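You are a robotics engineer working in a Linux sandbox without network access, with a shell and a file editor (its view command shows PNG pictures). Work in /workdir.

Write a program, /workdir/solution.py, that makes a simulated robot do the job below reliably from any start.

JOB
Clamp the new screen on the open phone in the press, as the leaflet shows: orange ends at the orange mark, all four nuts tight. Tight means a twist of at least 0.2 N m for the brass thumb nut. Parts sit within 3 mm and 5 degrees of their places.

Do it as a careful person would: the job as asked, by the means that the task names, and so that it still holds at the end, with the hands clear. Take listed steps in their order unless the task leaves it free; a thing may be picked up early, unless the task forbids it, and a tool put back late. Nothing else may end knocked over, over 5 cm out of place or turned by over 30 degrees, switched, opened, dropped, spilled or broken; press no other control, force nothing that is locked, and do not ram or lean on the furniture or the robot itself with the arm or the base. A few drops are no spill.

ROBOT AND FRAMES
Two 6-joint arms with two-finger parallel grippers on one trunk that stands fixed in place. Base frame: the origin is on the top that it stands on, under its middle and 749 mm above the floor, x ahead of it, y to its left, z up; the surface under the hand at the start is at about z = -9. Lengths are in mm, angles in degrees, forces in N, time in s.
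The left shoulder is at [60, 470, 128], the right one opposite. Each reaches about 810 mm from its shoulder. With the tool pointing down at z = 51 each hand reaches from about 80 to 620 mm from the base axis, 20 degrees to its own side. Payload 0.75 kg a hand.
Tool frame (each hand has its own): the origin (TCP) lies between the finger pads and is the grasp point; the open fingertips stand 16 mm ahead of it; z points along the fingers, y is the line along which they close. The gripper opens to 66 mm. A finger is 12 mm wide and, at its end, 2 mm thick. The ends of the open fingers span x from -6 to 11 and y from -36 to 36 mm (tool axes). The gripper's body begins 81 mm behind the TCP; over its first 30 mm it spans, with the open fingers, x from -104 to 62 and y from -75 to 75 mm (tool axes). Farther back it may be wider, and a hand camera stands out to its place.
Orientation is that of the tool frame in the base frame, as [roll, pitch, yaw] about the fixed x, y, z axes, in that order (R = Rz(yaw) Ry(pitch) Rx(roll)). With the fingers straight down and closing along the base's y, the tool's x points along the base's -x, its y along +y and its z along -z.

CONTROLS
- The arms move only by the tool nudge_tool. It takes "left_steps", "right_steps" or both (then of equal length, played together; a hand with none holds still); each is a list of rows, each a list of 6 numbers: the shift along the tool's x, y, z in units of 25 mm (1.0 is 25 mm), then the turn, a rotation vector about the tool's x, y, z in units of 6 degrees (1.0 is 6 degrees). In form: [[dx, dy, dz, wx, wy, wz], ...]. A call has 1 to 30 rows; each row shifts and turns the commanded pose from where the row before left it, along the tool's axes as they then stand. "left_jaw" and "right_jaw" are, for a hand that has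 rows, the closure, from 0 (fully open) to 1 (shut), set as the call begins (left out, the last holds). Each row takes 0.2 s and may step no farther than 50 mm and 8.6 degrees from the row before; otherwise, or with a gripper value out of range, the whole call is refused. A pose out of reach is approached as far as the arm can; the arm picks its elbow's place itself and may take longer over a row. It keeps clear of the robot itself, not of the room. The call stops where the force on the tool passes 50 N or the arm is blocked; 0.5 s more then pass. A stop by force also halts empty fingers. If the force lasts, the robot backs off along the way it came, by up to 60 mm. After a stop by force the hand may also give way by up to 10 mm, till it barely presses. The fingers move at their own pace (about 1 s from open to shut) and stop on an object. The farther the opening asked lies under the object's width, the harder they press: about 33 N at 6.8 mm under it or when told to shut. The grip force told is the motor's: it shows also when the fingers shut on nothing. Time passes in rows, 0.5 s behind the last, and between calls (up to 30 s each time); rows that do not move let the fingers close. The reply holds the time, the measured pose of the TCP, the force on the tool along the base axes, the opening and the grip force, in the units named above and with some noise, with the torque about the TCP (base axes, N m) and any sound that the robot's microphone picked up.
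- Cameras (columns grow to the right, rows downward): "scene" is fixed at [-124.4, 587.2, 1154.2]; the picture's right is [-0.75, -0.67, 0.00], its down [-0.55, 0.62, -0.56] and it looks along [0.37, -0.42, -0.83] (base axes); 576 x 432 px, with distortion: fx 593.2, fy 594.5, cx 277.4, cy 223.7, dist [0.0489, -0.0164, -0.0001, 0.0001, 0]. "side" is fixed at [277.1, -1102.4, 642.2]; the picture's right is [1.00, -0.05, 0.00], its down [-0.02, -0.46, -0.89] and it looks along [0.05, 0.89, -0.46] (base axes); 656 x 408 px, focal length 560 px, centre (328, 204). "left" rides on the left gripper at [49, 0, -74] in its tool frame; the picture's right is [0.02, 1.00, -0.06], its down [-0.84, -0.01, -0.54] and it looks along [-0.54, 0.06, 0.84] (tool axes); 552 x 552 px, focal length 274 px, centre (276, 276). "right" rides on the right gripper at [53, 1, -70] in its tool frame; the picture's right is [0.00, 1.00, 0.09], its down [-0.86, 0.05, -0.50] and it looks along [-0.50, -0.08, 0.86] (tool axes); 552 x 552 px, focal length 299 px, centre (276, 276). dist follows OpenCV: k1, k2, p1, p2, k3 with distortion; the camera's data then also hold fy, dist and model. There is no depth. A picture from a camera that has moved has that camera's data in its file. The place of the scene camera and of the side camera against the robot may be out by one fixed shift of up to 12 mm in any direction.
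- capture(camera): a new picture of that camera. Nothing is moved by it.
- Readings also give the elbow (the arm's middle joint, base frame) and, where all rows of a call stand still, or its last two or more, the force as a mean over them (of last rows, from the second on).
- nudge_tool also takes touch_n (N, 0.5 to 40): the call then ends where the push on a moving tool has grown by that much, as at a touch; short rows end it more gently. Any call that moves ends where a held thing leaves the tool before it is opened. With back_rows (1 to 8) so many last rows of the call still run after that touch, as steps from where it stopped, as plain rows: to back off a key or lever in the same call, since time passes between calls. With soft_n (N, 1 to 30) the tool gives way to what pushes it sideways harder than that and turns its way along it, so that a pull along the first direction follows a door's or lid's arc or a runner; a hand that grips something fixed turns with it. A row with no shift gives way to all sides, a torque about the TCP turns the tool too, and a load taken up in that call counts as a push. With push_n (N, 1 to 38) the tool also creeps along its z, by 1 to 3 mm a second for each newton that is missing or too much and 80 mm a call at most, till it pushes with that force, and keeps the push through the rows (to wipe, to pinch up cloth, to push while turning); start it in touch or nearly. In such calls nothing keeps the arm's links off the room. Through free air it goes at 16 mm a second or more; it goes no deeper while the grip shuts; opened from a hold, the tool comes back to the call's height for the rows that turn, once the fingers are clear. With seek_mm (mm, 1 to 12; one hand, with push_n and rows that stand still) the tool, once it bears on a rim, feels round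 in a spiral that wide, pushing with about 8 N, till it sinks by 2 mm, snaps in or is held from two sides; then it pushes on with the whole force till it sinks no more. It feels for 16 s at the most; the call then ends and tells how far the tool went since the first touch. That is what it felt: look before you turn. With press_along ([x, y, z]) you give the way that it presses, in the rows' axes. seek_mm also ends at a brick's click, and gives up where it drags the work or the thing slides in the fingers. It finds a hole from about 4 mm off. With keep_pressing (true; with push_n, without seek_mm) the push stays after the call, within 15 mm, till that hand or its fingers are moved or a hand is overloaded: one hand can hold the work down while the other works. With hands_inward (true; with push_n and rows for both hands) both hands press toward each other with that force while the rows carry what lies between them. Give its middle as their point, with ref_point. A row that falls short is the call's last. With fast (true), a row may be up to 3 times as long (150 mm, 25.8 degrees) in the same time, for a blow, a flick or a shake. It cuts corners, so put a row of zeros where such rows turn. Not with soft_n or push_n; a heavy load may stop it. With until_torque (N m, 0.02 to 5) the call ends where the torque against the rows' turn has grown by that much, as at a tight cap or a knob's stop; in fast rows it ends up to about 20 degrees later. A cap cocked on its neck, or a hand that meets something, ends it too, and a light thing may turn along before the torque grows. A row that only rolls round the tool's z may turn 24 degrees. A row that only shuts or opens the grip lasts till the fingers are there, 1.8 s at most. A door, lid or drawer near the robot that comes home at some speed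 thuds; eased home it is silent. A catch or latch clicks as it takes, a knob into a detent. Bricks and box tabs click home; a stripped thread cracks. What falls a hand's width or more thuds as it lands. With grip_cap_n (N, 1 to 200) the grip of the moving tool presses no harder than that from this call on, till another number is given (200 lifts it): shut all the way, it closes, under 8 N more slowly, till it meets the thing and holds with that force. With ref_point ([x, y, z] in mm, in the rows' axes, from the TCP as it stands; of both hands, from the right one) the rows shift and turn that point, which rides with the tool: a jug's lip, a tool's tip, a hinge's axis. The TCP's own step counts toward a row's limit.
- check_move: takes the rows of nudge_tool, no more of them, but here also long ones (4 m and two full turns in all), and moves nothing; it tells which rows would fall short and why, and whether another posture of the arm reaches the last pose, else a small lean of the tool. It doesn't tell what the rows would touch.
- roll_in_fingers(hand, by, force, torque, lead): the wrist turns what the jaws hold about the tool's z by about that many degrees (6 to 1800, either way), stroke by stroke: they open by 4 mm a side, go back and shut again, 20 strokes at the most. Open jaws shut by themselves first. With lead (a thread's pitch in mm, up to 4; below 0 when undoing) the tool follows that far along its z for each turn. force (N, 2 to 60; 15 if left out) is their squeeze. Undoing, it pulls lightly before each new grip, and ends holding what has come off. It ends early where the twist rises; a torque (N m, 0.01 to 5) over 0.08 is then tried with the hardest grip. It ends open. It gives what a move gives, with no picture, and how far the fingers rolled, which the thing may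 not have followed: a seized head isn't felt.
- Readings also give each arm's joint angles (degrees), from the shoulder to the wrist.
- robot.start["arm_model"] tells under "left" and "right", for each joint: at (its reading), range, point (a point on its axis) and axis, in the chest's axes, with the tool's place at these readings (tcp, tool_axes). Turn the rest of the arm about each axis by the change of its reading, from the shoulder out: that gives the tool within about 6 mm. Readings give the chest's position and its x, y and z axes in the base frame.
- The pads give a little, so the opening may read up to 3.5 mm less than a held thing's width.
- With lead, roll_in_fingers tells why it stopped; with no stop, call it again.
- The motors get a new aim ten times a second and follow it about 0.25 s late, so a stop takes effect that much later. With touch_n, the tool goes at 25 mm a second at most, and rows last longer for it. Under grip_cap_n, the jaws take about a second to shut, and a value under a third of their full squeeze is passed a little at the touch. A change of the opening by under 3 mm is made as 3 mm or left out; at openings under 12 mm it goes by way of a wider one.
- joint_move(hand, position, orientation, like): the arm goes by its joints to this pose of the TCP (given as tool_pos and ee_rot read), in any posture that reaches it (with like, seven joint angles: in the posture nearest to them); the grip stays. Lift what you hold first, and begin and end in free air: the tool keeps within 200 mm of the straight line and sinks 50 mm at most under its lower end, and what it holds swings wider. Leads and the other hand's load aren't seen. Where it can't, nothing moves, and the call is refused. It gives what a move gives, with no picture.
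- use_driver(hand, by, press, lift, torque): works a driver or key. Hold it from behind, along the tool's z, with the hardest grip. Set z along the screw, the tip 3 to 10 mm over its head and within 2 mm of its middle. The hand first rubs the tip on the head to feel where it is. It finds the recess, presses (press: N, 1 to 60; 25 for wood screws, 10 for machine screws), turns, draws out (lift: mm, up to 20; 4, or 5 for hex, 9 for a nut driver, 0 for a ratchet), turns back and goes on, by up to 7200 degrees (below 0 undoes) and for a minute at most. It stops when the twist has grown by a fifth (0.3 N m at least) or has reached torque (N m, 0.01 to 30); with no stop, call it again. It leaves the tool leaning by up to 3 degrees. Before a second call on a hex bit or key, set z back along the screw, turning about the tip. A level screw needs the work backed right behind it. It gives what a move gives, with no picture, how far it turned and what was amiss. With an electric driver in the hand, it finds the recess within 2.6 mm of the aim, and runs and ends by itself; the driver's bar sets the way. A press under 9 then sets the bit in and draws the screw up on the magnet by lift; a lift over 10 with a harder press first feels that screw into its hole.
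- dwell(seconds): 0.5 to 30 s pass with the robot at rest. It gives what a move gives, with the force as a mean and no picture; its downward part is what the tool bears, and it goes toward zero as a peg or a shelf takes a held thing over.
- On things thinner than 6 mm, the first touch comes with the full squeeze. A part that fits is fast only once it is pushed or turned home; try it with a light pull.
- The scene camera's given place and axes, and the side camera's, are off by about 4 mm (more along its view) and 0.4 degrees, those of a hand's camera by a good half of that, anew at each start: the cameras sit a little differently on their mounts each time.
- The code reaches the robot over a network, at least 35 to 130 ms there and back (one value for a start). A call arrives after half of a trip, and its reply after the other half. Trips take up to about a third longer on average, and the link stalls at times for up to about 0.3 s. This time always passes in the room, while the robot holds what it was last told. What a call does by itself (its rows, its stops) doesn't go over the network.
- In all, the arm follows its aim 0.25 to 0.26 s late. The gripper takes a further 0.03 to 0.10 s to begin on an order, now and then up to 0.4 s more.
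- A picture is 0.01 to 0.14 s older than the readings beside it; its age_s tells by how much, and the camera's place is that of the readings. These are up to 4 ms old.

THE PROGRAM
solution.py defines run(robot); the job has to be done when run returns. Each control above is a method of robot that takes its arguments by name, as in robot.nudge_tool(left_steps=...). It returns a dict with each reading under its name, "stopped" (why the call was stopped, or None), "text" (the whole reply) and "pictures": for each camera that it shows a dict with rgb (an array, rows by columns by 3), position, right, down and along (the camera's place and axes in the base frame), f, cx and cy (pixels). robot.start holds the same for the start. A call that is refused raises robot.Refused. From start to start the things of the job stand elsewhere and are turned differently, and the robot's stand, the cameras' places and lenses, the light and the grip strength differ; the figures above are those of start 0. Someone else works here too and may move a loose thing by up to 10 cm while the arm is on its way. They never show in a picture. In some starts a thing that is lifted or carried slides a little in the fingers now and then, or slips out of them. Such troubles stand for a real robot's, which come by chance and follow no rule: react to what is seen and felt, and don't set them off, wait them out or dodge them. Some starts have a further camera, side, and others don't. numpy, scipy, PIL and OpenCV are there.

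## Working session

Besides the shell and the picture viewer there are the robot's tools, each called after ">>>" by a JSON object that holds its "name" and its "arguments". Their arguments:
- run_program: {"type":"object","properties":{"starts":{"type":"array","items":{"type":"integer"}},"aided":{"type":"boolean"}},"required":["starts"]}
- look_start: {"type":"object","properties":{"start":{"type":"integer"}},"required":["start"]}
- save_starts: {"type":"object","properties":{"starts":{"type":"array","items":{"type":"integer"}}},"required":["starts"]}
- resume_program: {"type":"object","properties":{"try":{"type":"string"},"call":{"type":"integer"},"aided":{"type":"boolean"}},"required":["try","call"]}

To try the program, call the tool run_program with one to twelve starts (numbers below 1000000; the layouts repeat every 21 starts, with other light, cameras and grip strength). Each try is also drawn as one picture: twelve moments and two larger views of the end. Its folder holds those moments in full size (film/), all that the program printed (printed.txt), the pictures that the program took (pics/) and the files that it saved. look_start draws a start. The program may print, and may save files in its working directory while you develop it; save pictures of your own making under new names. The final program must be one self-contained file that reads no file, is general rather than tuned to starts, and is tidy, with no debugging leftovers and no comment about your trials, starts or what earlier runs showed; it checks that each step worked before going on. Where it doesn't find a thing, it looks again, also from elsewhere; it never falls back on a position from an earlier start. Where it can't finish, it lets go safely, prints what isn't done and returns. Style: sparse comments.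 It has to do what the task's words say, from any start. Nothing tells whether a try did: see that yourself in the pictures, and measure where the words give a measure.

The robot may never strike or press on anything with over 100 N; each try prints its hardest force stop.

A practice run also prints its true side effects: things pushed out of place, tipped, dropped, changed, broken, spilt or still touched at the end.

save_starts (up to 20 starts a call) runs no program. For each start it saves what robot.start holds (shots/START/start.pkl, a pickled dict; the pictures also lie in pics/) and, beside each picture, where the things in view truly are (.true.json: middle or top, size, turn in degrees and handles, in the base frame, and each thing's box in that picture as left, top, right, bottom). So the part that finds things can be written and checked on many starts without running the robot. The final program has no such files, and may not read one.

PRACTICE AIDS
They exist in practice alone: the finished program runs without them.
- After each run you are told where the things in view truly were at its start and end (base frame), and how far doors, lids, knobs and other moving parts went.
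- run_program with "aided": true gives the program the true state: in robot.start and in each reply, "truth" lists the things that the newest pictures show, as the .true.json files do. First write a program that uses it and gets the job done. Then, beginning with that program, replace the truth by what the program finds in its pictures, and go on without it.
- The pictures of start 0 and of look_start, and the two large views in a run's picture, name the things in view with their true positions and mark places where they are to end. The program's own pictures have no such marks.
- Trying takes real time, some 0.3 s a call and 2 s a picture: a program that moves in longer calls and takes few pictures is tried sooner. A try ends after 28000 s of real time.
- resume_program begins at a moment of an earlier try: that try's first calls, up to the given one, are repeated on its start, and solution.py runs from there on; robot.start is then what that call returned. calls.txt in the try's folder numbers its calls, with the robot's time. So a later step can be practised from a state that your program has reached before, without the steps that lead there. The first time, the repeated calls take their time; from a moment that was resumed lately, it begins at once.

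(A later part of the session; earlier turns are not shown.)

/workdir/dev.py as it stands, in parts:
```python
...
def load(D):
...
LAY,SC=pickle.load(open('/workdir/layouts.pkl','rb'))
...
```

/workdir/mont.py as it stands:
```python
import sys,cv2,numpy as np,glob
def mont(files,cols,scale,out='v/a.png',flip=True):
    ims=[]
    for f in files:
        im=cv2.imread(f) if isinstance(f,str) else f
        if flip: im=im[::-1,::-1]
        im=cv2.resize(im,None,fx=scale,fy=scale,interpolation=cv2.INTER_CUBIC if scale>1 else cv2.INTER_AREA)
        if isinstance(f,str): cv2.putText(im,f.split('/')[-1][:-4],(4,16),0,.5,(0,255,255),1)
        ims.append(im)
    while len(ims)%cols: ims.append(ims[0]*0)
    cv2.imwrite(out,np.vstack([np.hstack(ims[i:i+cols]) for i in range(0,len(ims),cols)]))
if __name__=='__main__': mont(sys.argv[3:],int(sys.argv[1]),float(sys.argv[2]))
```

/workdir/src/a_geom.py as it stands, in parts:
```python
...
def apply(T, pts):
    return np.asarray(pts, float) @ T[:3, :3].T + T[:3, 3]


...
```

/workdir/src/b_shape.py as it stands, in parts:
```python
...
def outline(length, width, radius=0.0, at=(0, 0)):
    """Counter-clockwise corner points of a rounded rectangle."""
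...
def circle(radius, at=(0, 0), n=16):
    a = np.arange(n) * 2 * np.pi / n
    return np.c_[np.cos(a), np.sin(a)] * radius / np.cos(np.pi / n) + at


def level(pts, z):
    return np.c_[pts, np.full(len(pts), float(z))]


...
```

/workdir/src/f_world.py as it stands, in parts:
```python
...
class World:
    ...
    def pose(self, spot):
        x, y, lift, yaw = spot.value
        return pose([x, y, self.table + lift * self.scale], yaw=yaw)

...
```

```bash
cd /workdir && cat src/h_plan.py src/hooks.py
```

```text
# ---------------------------------------------------------------- choosing grips

PITCHES = (0, 8, -8, 15, -15, 22, -22, 30, -30)
LEAFLET_X, LEAFLET_SLOPE = 470.0, 0.7
HOVER = STUD_TOP + 14


class Part:
    def __init__(self, kind, T):
        self.kind, self.T = kind, T
        self.seat = None
        self.failed = []


class Way:
    """An arm, its grip (the tool's pose in the part's frame) and the pose to bring the part to."""

    def __init__(self, cost=np.inf, arm=None, grip=None, width=0.0, goal=None, key=None):
        self.cost, self.arm, self.grip, self.width, self.goal, self.key = cost, arm, grip, width, goal, key


def hand_points(opening):
    """Points on the fingers and under the gripper's body, in the tool frame."""
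    pts = []
    for up, across, out in itertools.product(np.linspace(0, 1, 16), np.linspace(0, 1, 6), (0, 0.5, 1)):
        pts.append([-5 - 15 * up + across * (16 + 32 * up), opening / 2 + out * (2 + 21 * up), 15.5 - 75 * up])
    pts += itertools.product(range(-30, 31, 15), range(0, 76, 15), [-75])
    pts += itertools.product(range(-105, 76, 15), (0, 15, 30), [-78])
    pts += itertools.product((40, 55, 70), (0, 20), [-62])
    return np.vstack([pts, np.multiply(pts, [1, -1, 1])])


def opening_for(width):
    return min(OPEN, width + 14)


class Planner:
    def __init__(self, world, things):
        self.world, self.things, self.scale = world, things, world.scale
        self.known = {}

    def grip(self, part, yaw, pitch):
        T = tool_down(0 * Z, yaw, pitch) @ pose([-2, 0, -10.5])
        tips = part.kind.tips * self.scale
        if abs(part.T[2, 3] - self.world.table - part.kind.lift * self.scale) > 3:
            tips[2] = max(tips[2], 0.5)
        return pose(tips - Z * apply(T, [[-2, 0, 14.8], [9, 0, 14.8]])[:, 2].min()) @ T

    def stance(self, arm, T, rise, opening, part):
        """The cost of having the tool at T and rising from there."""
        key = (arm, part, T.round(1).tobytes(), opening)
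            margin = min(arm.margin(T), arm.margin(raised(T, rise)))
            self.known[key] = np.inf if margin < 0.4 else max(0, 12 - margin) + self.crowding(arm, T, opening, part)

    def crowding(self, arm, T, opening, part):
        body, pts = apply(T, -140 * Z)[:2], apply(T, hand_points(opening))
        out = body - arm.chain.shoulder[:2]
        gap = min([thing.kind.shape.distance(apply(inv(thing.T), pts) / self.scale) for thing in self.things
                   if thing is not part and norm((thing.T - T)[:2, 3]) < 230], default=99)
        beyond = (pts[:, 0] - LEAFLET_SLOPE * (pts[:, 2] - self.world.table)).max() - max(LEAFLET_X, T[0, 3] + 10)
        return (3 * max(0, 178 + 30 * abs(unit(out) @ T[:2, 1]) - norm(out)) + 0.5 * max(0, 160 - norm(body))
                + 0.4 * max(0, beyond) + 4 * np.clip(4 - gap, 0, 10))

    def landing(self, arm, part, goal, grip, width):
        T = goal @ grip
        if part.kind is NUT and goal[2, 3] > self.world.table + 30:
            lean = tilt_of(arm.within_reach(T) @ pose(R=POINT_DOWN))
            T = arm.within_reach(T)
            if lean > 6.5 or arm.sign * arm.joints(T)[5] > 20:
                return np.inf
            outward = unit((goal - self.things[0].T)[:2, 3])
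            return 4 * lean + 3 + 3 * outward @ T[:2, 0] + self.stance(arm, T, 0, width + 10, part)
        rise = max(40, self.world.table + HOVER * self.scale - goal[2, 3])
        return self.stance(arm, T, rise, min(OPEN, width + 7), part)

    def best_way(self, part, goal):
        best, kind = Way(), part.kind
        for pitch, arm, (yaw, width) in itertools.product(PITCHES, self.world.arms, kind.grips.items()):
            cost = abs(pitch) + sum(20 * (arm, yaw, pitch).__eq__(key) + 5 * (arm, pitch).__eq__(key[::2]) for key in part.failed)
            if cost >= best.cost:
                continue
            grip, width = self.grip(part, yaw, pitch), width * self.scale
            cost += self.stance(arm, part.T @ grip, 50, opening_for(width), part)
            for turn in range(0, 360, kind.period):
                if cost < best.cost:
                    total = cost + self.landing(arm, part, goal @ pose(yaw=turn), grip, width)
                    if total < best.cost:
                        best = Way(total, arm, grip, width, goal @ pose(yaw=turn), (arm, yaw, pitch))
        return best

    def free_spots(self, part, keep_off):
        """Places on the table with room round them, the roomiest first."""
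        grid = level(list(itertools.product(range(160, 411, 15), range(-200, 401, 15))), self.world.table)
        gaps = [footprint_gap(thing.kind, thing.T, self.scale, grid) for thing in self.things if thing is not part]
        gaps += [norm(grid[:, :2] - p[:2], axis=1) - 115 for p in keep_off]
        gaps += [norm(grid[:, :2] - arm.chain.shoulder[:2], axis=1) - 190 for arm in self.world.arms]
        room, spots = np.min(gaps, 0) - norm(part.kind.size[:2]) / 2, []
        for i in np.argsort(-room):
            if room[i] > 12 and all(norm(grid[i] - spot) > 50 for spot in spots):
                spots.append(grid[i])
        return spots

    def best_stopover(self, part, goal, keep_off):
        """The way to a free spot from which the part can be taken on to its goal."""
        best, start, failed = Way(), part.T, part.failed
        for spot, yaw in itertools.product(self.free_spots(part, keep_off), range(0, part.kind.period, 90)):
            if best.cost < 8:
                break
            first = self.best_way(part, pose(spot, yaw=yaw))
            if first.cost < best.cost - 5:
                part.T, part.failed = first.goal, []
                first.cost += self.best_way(part, goal).cost
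                part.T, part.failed = start, failed
                best = min(best, first, key=lambda way: way.cost)
        return best

cat: src/hooks.py: No such file or directory
```

```bash
cd /workdir && sed -n 1,330p src/i_job.py
```

```text
# ---------------------------------------------------------------- the job

SURVEY = {  # x, y, z, yaw, pitch
    "right": [(200, -200, 240, 0, 0), (270, -260, 240, -85, 0), (330, -250, 240, 0, 0), (410, -160, 230, 0, 15),
              (380, -20, 230, 10, 10), (270, -60, 220, 60, 5)],
    "left": [(420, 330, 230, 0, 20), (350, 400, 240, 0, 0), (260, 380, 240, -45, -10), (110, 250, 240, -90, -10),
             (150, 180, 240, -70, 5), (240, 220, 240, 0, 0), (380, 150, 230, 0, 10), (280, 100, 220, -60, 5)]}
BASE_VIEWS = [(0, 0, 230), (0, 25, 200), (80, 12, 210), (-80, 12, 210), (-150, 25, 200)]  # turn, lean, distance
SQUEEZE = 20


class Lost(Trouble):
    """A part is not where it was."""


class Moved(Trouble):
    """A part was seen in a new place."""


class Job:
    def __init__(self, robot):
        self.arms = [Arm(robot, "right"), Arm(robot, "left")]
        self.world = World(self.arms)
        self.arm = self.spot = self.held = self.load = None
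        self.parts, self.rest = [], []

    @property
    def scale(self):
        return self.world.scale

    @property
    def base(self):
        return self.world.pose(self.spot)

    def seat_pose(self, kind, index):
        seat = SEATS[kind][index]
        return self.base @ pose(seat[:3, 3] * self.scale, seat[:3, :3])

    def of_kind(self, kind):
        return [part for part in self.parts if part.kind is kind]

    def things(self):
        return [Part(PRESS, self.base)] + self.parts

    def in_the_way(self, T, skip=None):
        """The parts that may hide something at T."""
        return [(part.kind.shape, self.arm.tool() @ self.held if part is self.load else part.T) for part in self.parts
                if part is not skip and (part is self.load or norm((part.T - T)[:2, 3]) < 110)]

    # ---- moving about

    def floor(self, p, hang=17.0):
        """The lowest safe height of the tool over a point."""
        gap = footprint_gap(PRESS, self.base, self.scale, p) if self.spot else 0
        return self.world.table + hang + np.interp(gap, [85, 130], [88, 48]) * self.scale

    def park(self, arm):
        arm.travel(tool_down([300, -470 * arm.sign, 230], 0), self.floor, 40)

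    def use(self, arm):
        if arm is not self.arm:
            self.park(self.arms[1 - self.arms.index(arm)])
            self.arm = arm

    def view_of(self, point, turn, lean, distance):
        """A picture of a point from a side and distance; None if the arm cannot take it."""
        arm = self.arm
        out = unit((point - arm.chain.shoulder) * [1, 1, 0])
        upright = tool_down(point, np.degrees(np.arctan2(out[1], out[0])) + turn)[:3, :3]
        for extra in range(0, 40, 4):
            R = rot(np.cross(out, Z) * (lean + extra)) @ upright
            T = pose(point - R @ (arm.mount[:3, 3] + np.array([-0.33, 0, 0.94]) * distance), R)
            T[0, 3] = min(T[0, 3], FRONT)
            if arm.margin(T) > 3:
                try:
                    arm.travel(T, self.floor, 40)
                except Trouble:
                    break
                return arm.look()
        return None

    # ---- seeing what is where

    def look_around(self):
        views = []
        for arm in sorted(self.arms, key=lambda arm: arm is not self.arm):
            self.use(arm)
            arm.jaws(OPEN)
            for x, y, z, yaw, pitch in SURVEY[arm.side]:
                shift = np.random.uniform(-1, 1, 2) * 20 * bool(self.parts)
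                try:
                    arm.travel(tool_down([x, y, z + shift[0]], yaw + shift[1], pitch), self.floor, 40)
                except Trouble:
                    continue
                views.append(arm.look())
        return views

    def find_base(self, views):
        fits = [fit for view in views for fit in scan(view, PRESS, self.world.table, self.scale, 5)]
        if not fits:
            raise Trouble("the press base was not found")
        T = max(fits, key=lambda fit: fit.score * fit.count).T
        self.spot = Spot(*T[:2, 3], 0, yaw_of(T))

    def calibrate(self):
        """Look at the base from several sides with each arm, to learn where the hands truly are."""
        for arm in sorted(self.arms, key=lambda arm: arm is not self.arm):
            self.use(arm)
            for attempt in range(3):
                seen = []
                for turn, lean, distance in BASE_VIEWS:
                    view = self.view_of(self.base[:3, 3] + 15 * Z, turn + 20 * attempt, lean, distance)
                    fit = examine(view, PRESS, self.base, self.scale, 30, 9, loose=4) if view else Fit(None)
                    dbg('calib', arm.side, round(fit.score, 2))
                    if fit.score > 0.42:
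                        seen.append(Sighting(self.spot, view, view.fit(PRESS.shape, fit.T, self.scale, [5, 5, 8, 4, 4, 4], 2)))
                        self.world.sightings.append(seen[-1])
                        self.world.solve()
                    elif view and scan(view, PRESS, self.world.table, self.scale, 5):
                        self.find_base([view])
                dbg('misfit', np.array([s.misfit for s in seen]), self.world.table, self.scale)
                if sum(sighting.misfit < 25 and sighting.spot is self.spot for sighting in seen) >= 4:
                    break
                self.world.sightings = [sighting for sighting in self.world.sightings if sighting not in seen]
                self.spot = Spot(*self.spot.value)
            else:
                raise Trouble(f"the {arm.side} camera gives no steady view of the base")

    def take_stock(self, views):
        """Find all the parts that are not yet in the press."""
        for view in views:
            view.T = view.arm.camera(view.q)
        self.parts = [part for part in self.parts if part.seat is not None]
        for kind, seats in SEATS.items():
            if len(self.of_kind(kind)) == len(seats):
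                continue
            z, guesses = self.world.table + kind.lift * self.scale, []
            for fit in sorted((fit for view in views for fit in scan(view, kind, z, self.scale)), key=lambda fit: -fit.score * fit.count):
                T = pose([*fit.T[:2, 3], z], yaw=yaw_of(fit.T))
                if all(norm((T - other)[:2, 3]) > 7 or abs(wrap(yaw_of(inv(T) @ other), kind.period)) > 20 for other in guesses):
                    guesses.append(T)
            rated = sorted(((support(views, kind, T, self.scale), T) for T in guesses), key=lambda item: -item[0])
            dbg('stock', kind.name, *[f'{a:.2f}@{T[0, 3]:.0f},{T[1, 3]:.0f},{yaw_of(T):.0f}' for a, T in rated[:8]])
            for rating, T in rated:
                apart = all(footprint_gap(thing.kind, thing.T, self.scale, T[:3, 3]) > min(kind.size[:2]) / 2 - 6 for thing in self.things())
                if rating > 0.4 and apart and -345 < T[1, 3] < 510 and len(self.of_kind(kind)) < len(seats):
                    self.parts.append(Part(kind, T))
        self.rest = self.rest or [part.T[:3, 3] for part in self.parts if part.kind.lift]

    def locate(self, part):
        """Bring a part's pose up to date from a new picture."""
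        view, kind = self.arm.look(), part.kind
        best = examine(view, kind, part.T, self.scale, 7, 6, self.in_the_way(part.T, part), 0.5 + 0.05 * kind.lift)
        first = best.score
        if best.score < 0.6:
            taken = [other for other in self.things() if other is not part]
            for fit in scan(view, kind, part.T[2, 3], self.scale, 0.5):
                if (fit.score > best.score + 0.05 and norm((fit.T - part.T)[:2, 3]) < 130
                        and all(footprint_gap(other.kind, other.T, self.scale, fit.T[:3, 3]) > 0 for other in taken)):
                    best = fit
        change = untwist(inv(part.T) @ best.T)
        dbg('locate', kind.name, round(first, 2), round(best.score, 2), round(best.count), change)
        if best.score < 0.35:
            raise Lost(f"the {kind.name} is not where it was")
        turn = 0 if kind is NUT else wrap(yaw_of(best.T) - yaw_of(part.T), kind.period)
        part.T = pose(best.T[:3, 3], yaw=yaw_of(part.T) + turn)
        if norm(change[:2]) > 14 or abs(turn) > 10:
            raise Moved(f"the {kind.name} has been moved")

    def track_base(self, view, anew=True):
        """Measure the loose base again, as this arm sees it from here."""
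        others = self.in_the_way(self.base)
        fit = examine(view, PRESS, self.base, self.scale, 3, 0, others)
        if fit.score < 0.5:
            fit = max(fit, examine(view, PRESS, self.base, self.scale, 18, 12, others), key=lambda fit: fit.score)
        change = untwist(inv(self.base) @ fit.T)
        dbg('base', round(fit.score, 2), round(fit.count), change)
        if fit.score < 0.33:
            raise Lost("the press base is not where it was")
        before = self.base
        if anew or norm(change[:2]) > 1.5 or abs(change[5]) > 0.7:
            self.spot = Spot(*fit.T[:2, 3], 0, yaw_of(fit.T))
        self.world.sightings.append(Sighting(self.spot, view, fit))
        self.world.solve(3)
        view.T = self.arm.camera()
        for part in self.parts:
            if part.seat is not None:
                part.T = self.base @ inv(before) @ part.T

    def track_load(self, view):
        """Measure how the part sits in the fingers."""
        kind, tool = self.load.kind, self.arm.tool()
        pivot, expected = tool @ pose([2, 0, 10.5]), tool @ self.held
        others = [(PRESS.shape, self.base)] + self.in_the_way(expected, self.load)
        fit = view.fit(kind.shape, expected, self.scale, [2, 1.5, 1, 1, 1.5, 0.1 if kind is NUT else 1.5], 6, others, pivot=pivot)
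        first = fit.score
        if fit.score < 0.5:
            for swing in (0, 6, -6, 14, -14):
                swung = pivot @ twist([0, 0, 0, 0, swing, 0]) @ inv(pivot) @ expected
                for start in view.search(kind.shape, swung, self.scale, 10, step=1, others=others, count=2):
                    other = view.fit(kind.shape, start, self.scale, [4, 2, 4, 2, 6, 0.1 if kind is NUT else 2], 6, others, pivot=pivot)
                    if other.score > fit.score + 0.05:
                        fit = other
        dbg('load', round(first, 2), round(fit.score, 2), round(fit.count), untwist(inv(pivot) @ fit.T @ inv(expected) @ pivot), self.arm.width)
        if fit.score < 0.25:
            raise Trouble(f"the {kind.name} cannot be made out in the hand")
        self.held = inv(tool) @ fit.T

    def track(self, anew=False):
        view = self.arm.look()
        self.track_base(view, anew)
        self.track_load(view)

    # ---- taking and placing

    def pick(self, part, way):
        arm = way.arm
        self.use(arm)
        arm.jaws(OPEN, rows=1)
        clear = (part.kind.size[2] - part.kind.tips[2]) * self.scale + 4

        def above(height):
            return arm.within_reach(part.T @ way.grip @ pose(-Z * height))

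        arm.travel(above(105), self.floor, 30)
        self.locate(part)
        arm.glide(above(clear + 30), 20)
        self.locate(part)
        arm.jaws(opening_for(way.width), rows=1)
        for _ in range(3):
            aimed = above(clear)
            arm.glide(aimed)
            arm.settle(aimed, 0.7, 2)
            self.locate(part)
            if norm((above(clear) - arm.tool())[:2, 3]) < 1.6:
                break
        arm.glide(above(0), 5)
        arm.settle(above(0), 0.9, 4)
        dbg('at grasp', untwist(inv(above(0)) @ arm.tool()), arm.reply[arm.side + '_wrist_force'])
        arm.jaws(0, SQUEEZE, 7)
        dbg('width', arm.width, round(way.width, 1))
        if not way.width - 5.5 < arm.width < way.width + 2.5:
            raise Trouble(f"the grip missed the {part.kind.name}")
        self.load, self.held = part, inv(arm.tool()) @ part.T
        part.seat = None
        arm.glide(arm.within_reach(raised(arm.tool(), max(50, self.carry_floor(part.T[:3, 3]) - arm.tool()[2, 3]))), 10)
        self.track_load(arm.look())

    def carry_floor(self, p):
        return self.floor(p, max(17, self.held[2, 3]))

    def bring(self, goal, step=12.0, **options):
        self.arm.glide(self.arm.within_reach(goal @ inv(self.held)), step, **options)

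    def carry_over(self, goal, height):
        self.arm.travel(self.arm.within_reach(raised(goal, height) @ inv(self.held)), self.carry_floor, 20)

    def miss(self, goal):
        return untwist(inv(goal) @ self.arm.tool() @ self.held)

    def let_go(self):
        arm = self.arm
        if self.load:
            self.load.T = arm.tool() @ self.held
        self.load = None
        arm.jaws(arm.width + 8)
        self.withdraw()

    def withdraw(self):
        here = self.arm.tool()
        height = max(20, self.floor(here[:3, 3]) - here[2, 3])
        self.arm.glide(self.arm.within_reach(here @ pose(-Z * height)), 10)

    def set_down(self, goal):
        self.carry_over(goal, 50)
        self.track_load(self.arm.look())
        self.bring(raised(goal, 5))
        self.bring(raised(goal, -1), 3, learn=False)
        self.let_go()

    def wiggle(self, goal, radius):
        """Circle the held part round a pose while it bears down."""
        arm, path = self.arm, []
        for k in range(17):
            swing = pose(rot(Z * 45 * k) @ X * radius * (k < 16), yaw=0.5 * radius * np.sin(k * np.pi / 8))
            path.append(arm.nearby(arm.within_reach(goal @ swing @ inv(self.held)), arm.q))
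        arm.follow(path, learn=False)

    def line_up(self, goal, height):
        """Hold the part a little above its seat, true to the base as last seen."""
        self.bring(raised(goal(), height + 1), 8)
        self.track()
        self.arm.settle(self.arm.within_reach(raised(goal(), height) @ inv(self.held)), 0.35, 6)
        dbg('lined up', self.miss(goal()))

    def insert(self, part, index, way):
        kind, guide = part.kind, part.kind.guide * self.scale
        turn = pose(yaw=kind.period * round(yaw_of(inv(self.seat_pose(kind, index)) @ way.goal) / kind.period))

        def goal():
            return self.seat_pose(kind, index) @ turn

        def seated(height):
            miss = self.miss(goal())
            return miss[2] < height + 2 and norm(miss[3:5]) < 2.5

        self.carry_over(goal(), self.world.table + HOVER * self.scale - goal()[2, 3])
        self.track(True)
        bottom = 1.5 if kind is SCREEN else 0.0
        for attempt in range(4):
            self.line_up(goal, guide + 3)
            for height in sorted({max(bottom, guide - 7), bottom}, reverse=True):
                self.bring(raised(goal(), height - 1), 2.5, learn=False)
                dbg('down', height, self.miss(goal()), self.arm.reply[self.arm.side + '_wrist_force'])
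                self.track()
                if not seated(height):
                    self.wiggle(raised(goal(), height - 1), 1.2 + 0.5 * attempt)
                    self.track()
                    dbg('wiggled', self.miss(goal()))
                if not seated(height):
                    break
            else:
                dbg('release', self.miss(goal()))
                self.let_go()
                return self.confirm(part, index, goal)
        raise Trouble(f"the {kind.name} does not go into its seat")

    def confirm(self, part, index, goal):
        self.arm.jaws(OPEN, rows=3)
        view = self.arm.look()
```

```bash
cd /workdir && sed -n 331,700p src/i_job.py
```

```text
        self.track_base(view, False)
        others = [(PRESS.shape, self.base)] + self.in_the_way(part.T, part)
        fit = examine(view, part.kind, goal(), self.scale, 3, 3, others, 0.4)
        miss = untwist(inv(goal()) @ fit.T)
        dbg('CONFIRM', part.kind.name, round(fit.score, 2), miss, true_miss(part.kind, index))
        part.T = pose(fit.T[:3, 3], yaw=yaw_of(fit.T))
        if fit.score < 0.3 or norm(miss[:3]) > 2.7 or norm(miss[3:]) > 3.5:
            raise Trouble(f"the {part.kind.name} does not sit right")
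        part.T[2, 3], part.seat = goal()[2, 3], index

    # ---- nuts

    def screw_on(self, nut, index, way):
        arm = self.arm

        def goal():
            return pose(self.seat_pose(NUT, index)[:3, 3], way.goal[:3, :3])

        self.carry_over(goal(), 22)
        self.track(True)
        for attempt in range(4):
            self.line_up(goal, 2.5)
            self.bring(raised(goal(), -4.5), 1.5, learn=False)
            dbg('nut down', self.miss(goal()), true_miss(NUT, index))
            if self.miss(goal())[2] > -1.4:
                self.wiggle(raised(goal(), -4.5), 1.2 + 0.4 * attempt)
                dbg('wiggled', self.miss(goal()), true_miss(NUT, index))
            if self.miss(goal())[2] < -1.4 + 0.4 * attempt:
                break
        else:
            raise Trouble("the nut does not go onto its stud")
        arm.roll(160 - arm.rolled(), 12)
        nut.T, self.load = raised(goal(), -3), None
        self.tighten(nut, index)

    def regrip(self, nut, index, depth, squeeze):
        """Let go, wind the wrist back, look where the stud is and take the nut again."""
        arm, width = self.arm, NUT.size[0] * self.scale
        arm.jaws(width + 12, rows=2)
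        arm.roll(-160 - arm.rolled())
        nut.T = raised(self.seat_pose(NUT, index), -depth)
        T = tool_down(nut.T[:3, 3] + 16.5 * Z, yaw_of(arm.tool() @ pose(R=POINT_DOWN)))
        arm.settle(arm.within_reach(T @ pose(-2 * X * (squeeze > SQUEEZE))), 0.8, 2)
        arm.jaws(0, squeeze)
        dbg('regrip', arm.width, round(depth, 1), true_miss(NUT, index))
        if abs(arm.width - width + 1.5) > 3.5:
            raise Trouble("the nut is not on its stud")

    def twist_nut(self, nut, angle):
        """Turn about the stud and return the torque that meets the wrist."""
        arm = self.arm
        self.heading -= angle
        steps = np.linspace(angle, 0, int(angle / 7) + 2)[1:]
        poses = [tool_down(nut.T[:3, 3] + 16.5 * Z, self.heading + step) @ pose(-2 * X) for step in steps]
        arm.follow([arm.nearby(arm.within_reach(T), arm.q) for T in poses], rest=3, learn=False)
        return arm.reply[arm.side + "_torque"][2]

    def tighten(self, nut, index):
        arm, turned = self.arm, 0.0
        for stroke in range(14):
            firm = stroke >= 3
            self.regrip(nut, index, min(3.5 + turned / 360, 8.5), 200 if firm else SQUEEZE)
            if not firm:
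                arm.roll(320)
                turned += 320
                continue
            self.heading, log = yaw_of(arm.tool() @ pose(R=POINT_DOWN)), []
            while arm.rolled() < 105:
                turned += 20
                log.append(self.twist_nut(nut, 20))
                if log[-1] > 0.22:
                    torques = sorted(self.twist_nut(nut, 5) for _ in range(8))
                    dbg('tight?', turned, log, torques, arm.width, true_miss(NUT, index))
                    if torques[-2] > 0.3:
                        nut.seat = index
                        arm.jaws(arm.width + 12)
                        return self.withdraw()
            dbg('stroke', log)
        raise Trouble("the nut does not get tight")

    # ---- the order of work

    def next_move(self, kind):
        """Match the loose parts of a kind to its free seats; the hardest pair goes first."""
        loose = [part for part in self.of_kind(kind) if part.seat is None]
        free = [i for i in range(len(SEATS[kind])) if all(part.seat != i for part in self.of_kind(kind))]
        if not loose:
            raise Lost(f"a {kind.name} was not found")
        planner = Planner(self.world, self.things())
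        ways = {(part, i): planner.best_way(part, self.seat_pose(kind, i)) for part in loose for i in free}
        pairs = min((list(zip(loose, order)) for order in itertools.permutations(free)),
                    key=lambda pairs: sum(min(ways[pair].cost, 70) for pair in pairs))
        part, index = min(pairs, key=lambda pair: ways[pair].cost)
        way = ways[part, index]
        if way.cost > 45:
            stopover = planner.best_stopover(part, self.seat_pose(kind, index), self.rest)
            dbg('stopover', way.cost, stopover.cost)
            if stopover.cost + 25 < way.cost:
                return part, None, stopover
        if way.arm is None:
            raise Trouble(f"the {kind.name} is out of reach")
        return part, index, way

    def move_one(self, kind):
        part, index, way = self.next_move(kind)
        dbg('=== MOVE', kind.name, part.T[:3, 3], index, way.arm.side, way.key[1:], round(way.cost, 1), SPY.t)
        try:
            self.pick(part, way)
            if index is None:
                self.set_down(way.goal)
            elif kind is NUT:
                self.screw_on(part, index, way)
            else:
                self.insert(part, index, way)
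        except (Lost, Moved):
            raise
        except Trouble:
            part.failed.append(way.key)
            raise

    def back_off(self):
        """Get the hand empty and clear after something went wrong."""
        if self.load:
            self.arm.jaws(0, SQUEEZE, 7)
        if self.arm.width < 2:
            self.load = None
        if not self.load:
            return self.let_go()
        self.arm.glide(self.arm.within_reach(raised(self.arm.tool(), 45)))
        spots = Planner(self.world, self.things()).free_spots(self.load, self.rest)
        goals = [pose(spot, yaw=yaw_of(self.arm.tool() @ self.held) + turn) for spot in spots for turn in (0, 60, -60)]
        self.set_down(max(goals, key=lambda goal: min(15, self.arm.margin(raised(goal, 50) @ inv(self.held)))))

    def install(self, kind):
        setbacks = 0
        while sum(part.seat is not None for part in self.of_kind(kind)) < len(SEATS[kind]):
            try:
                self.move_one(kind)
            except Trouble as trouble:
                dbg('TROUBLE', trouble)
                setbacks += 1
                self.back_off()
                if setbacks > 3 + len(SEATS[kind]):
                    raise
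                if isinstance(trouble, Lost):
                    self.take_stock(self.look_around())

    def work(self):
        views = self.look_around()
        self.find_base(views)
        self.calibrate()
        self.take_stock(views)
        for kind in SEATS:
            self.install(kind)


def run(robot):
    job = Job(robot)
    try:
        job.work()
    except Trouble as trouble:
        print("Not done:", trouble)
    job.park(job.arm)
```

```bash
cd /workdir && cat hooks.py dev.py pv.py cl.py lg.sh mv.py; ls runs | tail -30; ls runs/017_3 | head -30; du -sh runs
```

```text
# ======== development hooks
import pickle, time, traceback
np.set_printoptions(precision=2, suppress=True, linewidth=200)
OUT=open('out.txt','w');CALLS=[]
def dbg(*a): print(f'[{len(CALLS)}]',*a,file=OUT,flush=True)
class Spy:
    def __init__(s,r): s._r=r;s.start=r.start;s.Refused=r.Refused;s.truth=r.start.get('truth');s.t=0
    def __getattr__(s,name):
        f=getattr(s._r,name)
        def g(**kw):
            try: o=f(**kw)
            except s._r.Refused as e:
                CALLS.append((name,kw,str(e)));dbg('REFUSED',name,e);raise
            CALLS.append((name,kw,{k:({c:{a:b for a,b in p.items() if a!='rgb'} for c,p in v.items()} if k=='pictures' else v) for k,v in o.items()}))
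            s.truth=o.get('truth',s.truth);s.t=o.get('time_s',s.t)
            extra=[l for l in o['text'].split('\n') if not l.startswith(('left_','right_','chest','time_s','taken','every row')) and 'joints allow' not in l]
            if extra or o['stopped']: dbg('  reply',name,o['stopped'],extra)
            return o
        return g
_run=run
def run(robot):
    global SPY
    SPY=Spy(robot);t=time.process_time()
    try: _run(SPY)
    except Exception: dbg(traceback.format_exc());print('CRASH')
    dbg('cpu',round(time.process_time()-t),'t',SPY.t)
    pickle.dump((robot.start,CALLS),open('calls.pkl','wb'));pickle.dump(MOVES,open('moves.pkl','wb'))
TN={PRESS:'press base',NEST:'blue end nest',BED:'red bed block',PHONE:'open phone body',SCREEN:'new screen',PAD:'green rubber pad',PLATE:'pressure plate',BAR:'black cross bar',NUT:'brass thumb nut'}
def true_miss(kind,index):
    tr=SPY.truth or [];b=[t for t in tr if t['name']=='press base'];c=[t for t in tr if t['name']==TN[kind]]
    if not b or not c: return ''
    tp=lambda t:pose([*t['centre'][:2],t['foot_top_z'][0]],yaw=t['yaw']);S=SEATS[kind][index];s=b[0]['size'][0]/180
    G=tp(b[0])@pose(S[:3,3]*s,S[:3,:3]);t=min(c,key=lambda t:norm(tp(t)[:3,3]-G[:3,3]));d=untwist(inv(G)@tp(t))
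    return f"TRUE {d[:3].round(1)} yaw {d[5]:.0f} tilt {t.get('tilt')} base {b[0]['centre'][:2]} {b[0]['yaw']}"
MOVES=[];_follow=Arm.follow
def follow(s,path,**kw):
    m=dict(side=s.side,start=s.q,aim0=s.aim,target=path[-1],prev=path[-2] if len(path)>1 else s.q,n=len(path),slack=s.slack.copy(),kw=kw,loads=s.loads(path[-1]),sag=s.sag(path[-1]))
    _follow(s,path,**kw);m.update(aim=s.aim,q=s.q,call=len(CALLS),err=(s.tool()-s.tool(path[-1]))[:3,3]);MOVES.append(m)
Arm.follow=follow
import glob,pickle,sys,time,os
for f in sorted(glob.glob('/workdir/src/*.py')): exec(compile(open(f).read(),f,'exec'))
from mont import mont
np.set_printoptions(precision=2, suppress=True, linewidth=170)
def overlay(v,items,k=2,crop=None):
    im=cv2.resize(v.rgb[...,::-1],None,fx=k,fy=k,interpolation=cv2.INTER_CUBIC)
    for shape,T,s,*o in items:
        _,uv,n,w=v.edges(shape,T,s,*o)
        for p in uv: cv2.circle(im,tuple(np.round(((p+.5)*k-.5)*16).astype(int)),14,(0,255,0) if shape is items[0][0] else (255,0,255),-1,cv2.LINE_AA,4)
    if crop is not None:
        c=np.clip(np.array(crop[0]).astype(int)-crop[1],0,552-2*crop[1])*k;im=im[c[1]:c[1]+2*crop[1]*k,c[0]:c[0]+2*crop[1]*k]
    return im
def rect(v,T,s,z,L,W,k):
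    g=np.stack(np.meshgrid((np.arange(L*k)+.5)/k-L/2,W/2-(np.arange(W*k)+.5)/k),-1)
    p=np.concatenate([g,np.full(g.shape[:2]+(1,),z)],-1)*s
    im=sample(v.rgb[...,::-1].copy(),v.project(apply(T,p)))
    return im
def ticks(im,L,W,k):
    im=im.copy()
    for x in range(-100,101,10):
        u=int((x+L/2)*k);cv2.line(im,(u,0),(u,8),(0,255,255));cv2.putText(im,str(x),(u-10,20),0,.35,(0,255,255))
        w=int((W/2-x)*k);cv2.line(im,(0,w),(8,w),(0,255,255));cv2.putText(im,str(x),(10,w+4),0,.35,(0,255,255))
        for y in range(-100,101,10): cv2.circle(im,(u,int((W/2-y)*k)),1,(0,255,255),-1)
    return im
def tpose(t): return pose([*t['centre'][:2],t['foot_top_z'][0]],yaw=t['yaw'])
class Rb: pass
def load(D):
    st,calls=pickle.load(open(D+'/calls.pkl','rb'));r=Rb();r.start=st
    files=[f for f in sorted(glob.glob(D+'/pics/*.png'),key=lambda f:int(os.path.basename(f).split('_')[0])) if not os.path.basename(f).startswith('000')]
    k=0
    for n,kw,o in calls:
        if n=='capture' and not isinstance(o,str):
            if k<len(files): o['file']=files[k]
            k+=1
    return r,calls
def picture(o):
    c=list(o['pictures'])[0];return dict(o['pictures'][c],rgb=cv2.imread(o['file'])[...,::-1])
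def last(k=1): return sorted(glob.glob('/workdir/runs/*'),key=lambda f:int(os.path.basename(f).split('_')[0]))[-k]
def replay(D):
    """arms, list of (view, truth)"""
    r,calls=load(D);arms=[Arm(r,'left'),Arm(r,'right')];views=[]
    for n,kw,o in calls:
        if isinstance(o,str): continue
        if n=='capture':
            if kw['camera'] not in('left','right') or 'file' not in o: continue
            A=arms[kw['camera']=='right'];v=A.look({'pictures':{A.side:picture(o)}});v.truth=o.get('truth');v.file=o['file'];v.width=A.width;views.append(v)
        elif 'left_tool_pos' in o:
            for A in arms: A.read(o)
    return r,arms,views
LAY,SC=pickle.load(open('/workdir/layouts.pkl','rb'))
DS=['runs/006_start3']+[f'runs/010_start{k}' for k in (1,4,5,7,8,10,13,15,16,18)]
def mkview(a):
    C=a['cam'];v=View(dict(rgb=cv2.imread(a['file'])[...,::-1],f=a['f'][0],cx=276,cy=276,position=C[:3,3],right=C[:3,0],down=C[:3,1],along=C[:3,2]));v.free=np.unpackbits(a['free']).reshape(552,552).astype(np.float32);return v
# pv.py run cols scale call... : montage of the pictures taken at (or just before) my call numbers
from dev import *
D=glob.glob(f'runs/{sys.argv[1]}')[0];r,calls=load(D);fs=[]
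for c in sys.argv[4:]:
    i=min(int(c),len(calls))-1
    while not(isinstance(calls[i][2],dict) and 'file' in calls[i][2]): i-=1
    fs.append(calls[i][2]['file'])
mont(fs,int(sys.argv[2]),float(sys.argv[3]))
# cl.py run from to [thing]
from dev import *
D=glob.glob(f'runs/{sys.argv[1]}')[0];r,calls=load(D)
for i in range(int(sys.argv[2])-1,min(len(calls),int(sys.argv[3]))):
    n,kw,o=calls[i]
    if isinstance(o,str): print(i+1,n,o);continue
    s=kw.get('hand') or kw.get('camera') or ('left' if 'left_steps' in kw else 'right')
    t=[(t['centre'],t['yaw'],t.get('tilt'),t['foot_top_z']) for t in o.get('truth',[]) if len(sys.argv)>4 and sys.argv[4] in t['name']]
    print(i+1,n[:5],s[0],len(kw.get(s+'_steps',[])),kw.get(s+'_jaw',''),*([o['time_s'],o[s+'_tool_pos'],o[s+'_wrist_force'],o[s+'_gripper_width'],o[s+'_grasp_force'],o[s+'_joint angles'][3]] if s+'_tool_pos' in o else []),t or '')
lg () 
{ 
    awk -v a=$2 -v b=$3 '{n=substr($1,2)+0} n>=a&&n<=b' runs/$1/out.txt | cut -c1-170
}
from dev import *
M=[dict(m,D=D) for D in sorted(glob.glob(sys.argv[1])) for m in pickle.load(open(D+'/moves.pkl','rb')) if m['kw'].get('learn',True) and 'start3' not in D]
for m in M: m['d']=m['target']-m['start'];m['e']=m['q']-m['target'];m['way']=np.sign(np.round(m['aim']-m['target']+m['sag'],4));m['big']=np.abs(m['d']).max()
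for name,lo,hi in(('tiny',0,.6),('small',.6,3),('mid',3,15),('big',15,999)):
    for rn,a,b in(('near',110,180),('mid',70,110),('far',0,70)):
        ms=[m for m in M if lo<=m['big']<hi and a<=m['q'][2]<b];E=np.array([m['err'] for m in ms])
        print(name,rn,len(ms),'xy',np.percentile(norm(E[:,:2],axis=1),[50,90,98]),'z',np.percentile(np.abs(E[:,2]),[50,90,98]),'over',np.array([np.mean([m['e'][j]*m['way'][j] for m in ms if m['way'][j]]) for j in range(6)]),'sd',np.std([m['e'] for m in ms],0))
010_start18
010_start4
010_start5
010_start7
010_start8
011_start1
011_start14
011_start8
012_start1
013_start1
013_start14
014_start1
014_start14
015_start1
015_start14
015_start8
016_start0
016_start7
017_start1
017_start10
017_start12
017_start13
017_start14
017_start18
017_start2
017_start3
017_start4
017_start5
017_start6
017_start8
1.4G	runsls: cannot access 'runs/017_3': No such file or directory
```

View /workdir/start0/pics/000_scene.png

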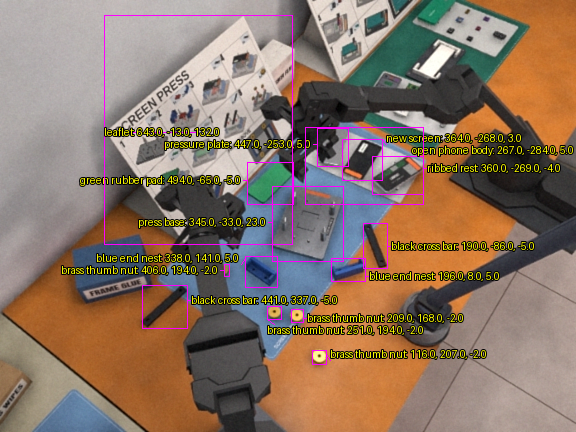

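```bash
cd /workdir && cat > t1.py <<'E'
from dev import *
print(type(LAY), len(LAY))
L=LAY[0]
for t in L: print({k:v for k,v in t.items() if k not in('box',)})
E
OMP_NUM_THREADS=1 python3 t1.py | cut -c1-260
```

```text
<class 'dict'> 21
{'name': 'press base', 'centre': [345.0, -33.0, 23.0], 'size': [180.0, 124.0, 63.0], 'yaw': -67.0, 'tilt': 0, 'foot_top_z': [-9.0, 54.0]}
{'name': 'blue end nest', 'centre': [196.0, 8.0, 5.0], 'size': [25.0, 70.0, 29.0], 'yaw': 150.0, 'tilt': 0, 'foot_top_z': [-9.0, 20.0]}
{'name': 'blue end nest', 'centre': [338.0, 141.0, 5.0], 'size': [25.0, 70.0, 29.0], 'yaw': -86.0, 'tilt': 0, 'foot_top_z': [-9.0, 20.0]}
{'name': 'red bed block', 'centre': [477.0, 190.0, -5.0], 'size': [44.0, 36.0, 8.0], 'yaw': -119.0, 'tilt': 0, 'foot_top_z': [-9.0, -1.0]}
{'name': 'open phone body', 'centre': [267.0, -284.0, 5.0], 'size': [124.0, 58.0, 7.0], 'yaw': -102.0, 'tilt': 0, 'foot_top_z': [2.0, 9.0]}
{'name': 'new screen', 'centre': [364.0, -268.0, 3.0], 'size': [124.0, 58.0, 3.0], 'yaw': 102.0, 'tilt': 0, 'foot_top_z': [2.0, 4.0]}
{'name': 'green rubber pad', 'centre': [494.0, -65.0, -5.0], 'size': [123.0, 57.0, 8.0], 'yaw': -88.0, 'tilt': 0, 'foot_top_z': [-9.0, -1.0]}
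{'name': 'pressure plate', 'centre': [447.0, -253.0, 5.0], 'size': [123.0, 57.0, 6.0], 'yaw': -63.0, 'tilt': 0, 'foot_top_z': [2.0, 8.0]}
{'name': 'black cross bar', 'centre': [190.0, -86.0, -5.0], 'size': [18.0, 116.0, 9.0], 'yaw': -125.0, 'tilt': 0, 'foot_top_z': [-9.0, 0.0]}
{'name': 'black cross bar', 'centre': [441.0, 337.0, -5.0], 'size': [18.0, 116.0, 9.0], 'yaw': 180.0, 'tilt': 0, 'foot_top_z': [-9.0, 0.0]}
{'name': 'brass thumb nut', 'centre': [209.0, 168.0, -2.0], 'size': [27.0, 27.0, 14.0], 'yaw': 140.0, 'tilt': 0, 'foot_top_z': [-9.0, 5.0]}
{'name': 'brass thumb nut', 'centre': [116.0, 207.0, -2.0], 'size': [27.0, 27.0, 14.0], 'yaw': 150.0, 'tilt': 0, 'foot_top_z': [-9.0, 5.0]}
{'name': 'brass thumb nut', 'centre': [251.0, 194.0, -2.0], 'size': [27.0, 27.0, 14.0], 'yaw': -6.0, 'tilt': 0, 'foot_top_z': [-9.0, 5.0]}
{'name': 'brass thumb nut', 'centre': [406.0, 194.0, -2.0], 'size': [27.0, 27.0, 14.0], 'yaw': -175.0, 'tilt': 0, 'foot_top_z': [-9.0, 5.0]}
```

```bash
cd /workdir && cat > t1.py <<'E'
from dev import *
import json
ims=[]
for s in range(21):
    th={}
    for f in glob.glob(f'shots/{s}/pics/*.true.json')+glob.glob(f'shots/{s}/*.true.json'):
        j=json.load(open(f))
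        for t in (j if isinstance(j,list) else j.get('things',j)):
            th[(t['name'],tuple(t.get('centre',t.get('top',[]))))]=t
    im=np.full((440,560,3),255,np.uint8)
    def P(p): return (int(280-(p[1]-80)*.5),int(420-p[0]*.5))
    for t in list(th.values())+LAY[s]:
        if 'centre' not in t: continue
        T=pose(t['centre'],yaw=t.get('yaw',0));c=apply(T,level(outline(*t['size'][:2]),0))
        col=(0,0,0) if any(t['name']==u['name'] for u in LAY[s]) else (0,0,255)
        cv2.polylines(im,[np.array([P(p) for p in c])],True,col)
        cv2.putText(im,t['name'].split()[-1][:5]+(str(int(t['size'][2])) if col[2] else ''),P(t['centre']),0,.35,col)
    for p in ([0,0],[60,470],[60,-470]): cv2.circle(im,P(p),20,(255,0,0))
    cv2.putText(im,str(s),(5,20),0,.7,(255,0,0))
    ims.append(im)
    if s==0: print(set(k[0] for k in th))
ims+= [ims[0]*0]*3
for k in range(2): cv2.imwrite(f'v/lay{k}.png',np.vstack([np.hstack(ims[12*k+i*4:12*k+i*4+4]) for i in range(3)]))
E
OMP_NUM_THREADS=1 python3 t1.py | cut -c1-1260
```

```text
{'black cross bar', 'press base', 'green rubber pad', 'ribbed rest', 'leaflet', 'red bed block', 'new screen', 'open phone body', 'pressure plate', 'blue end nest', 'brass thumb nut'}
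```

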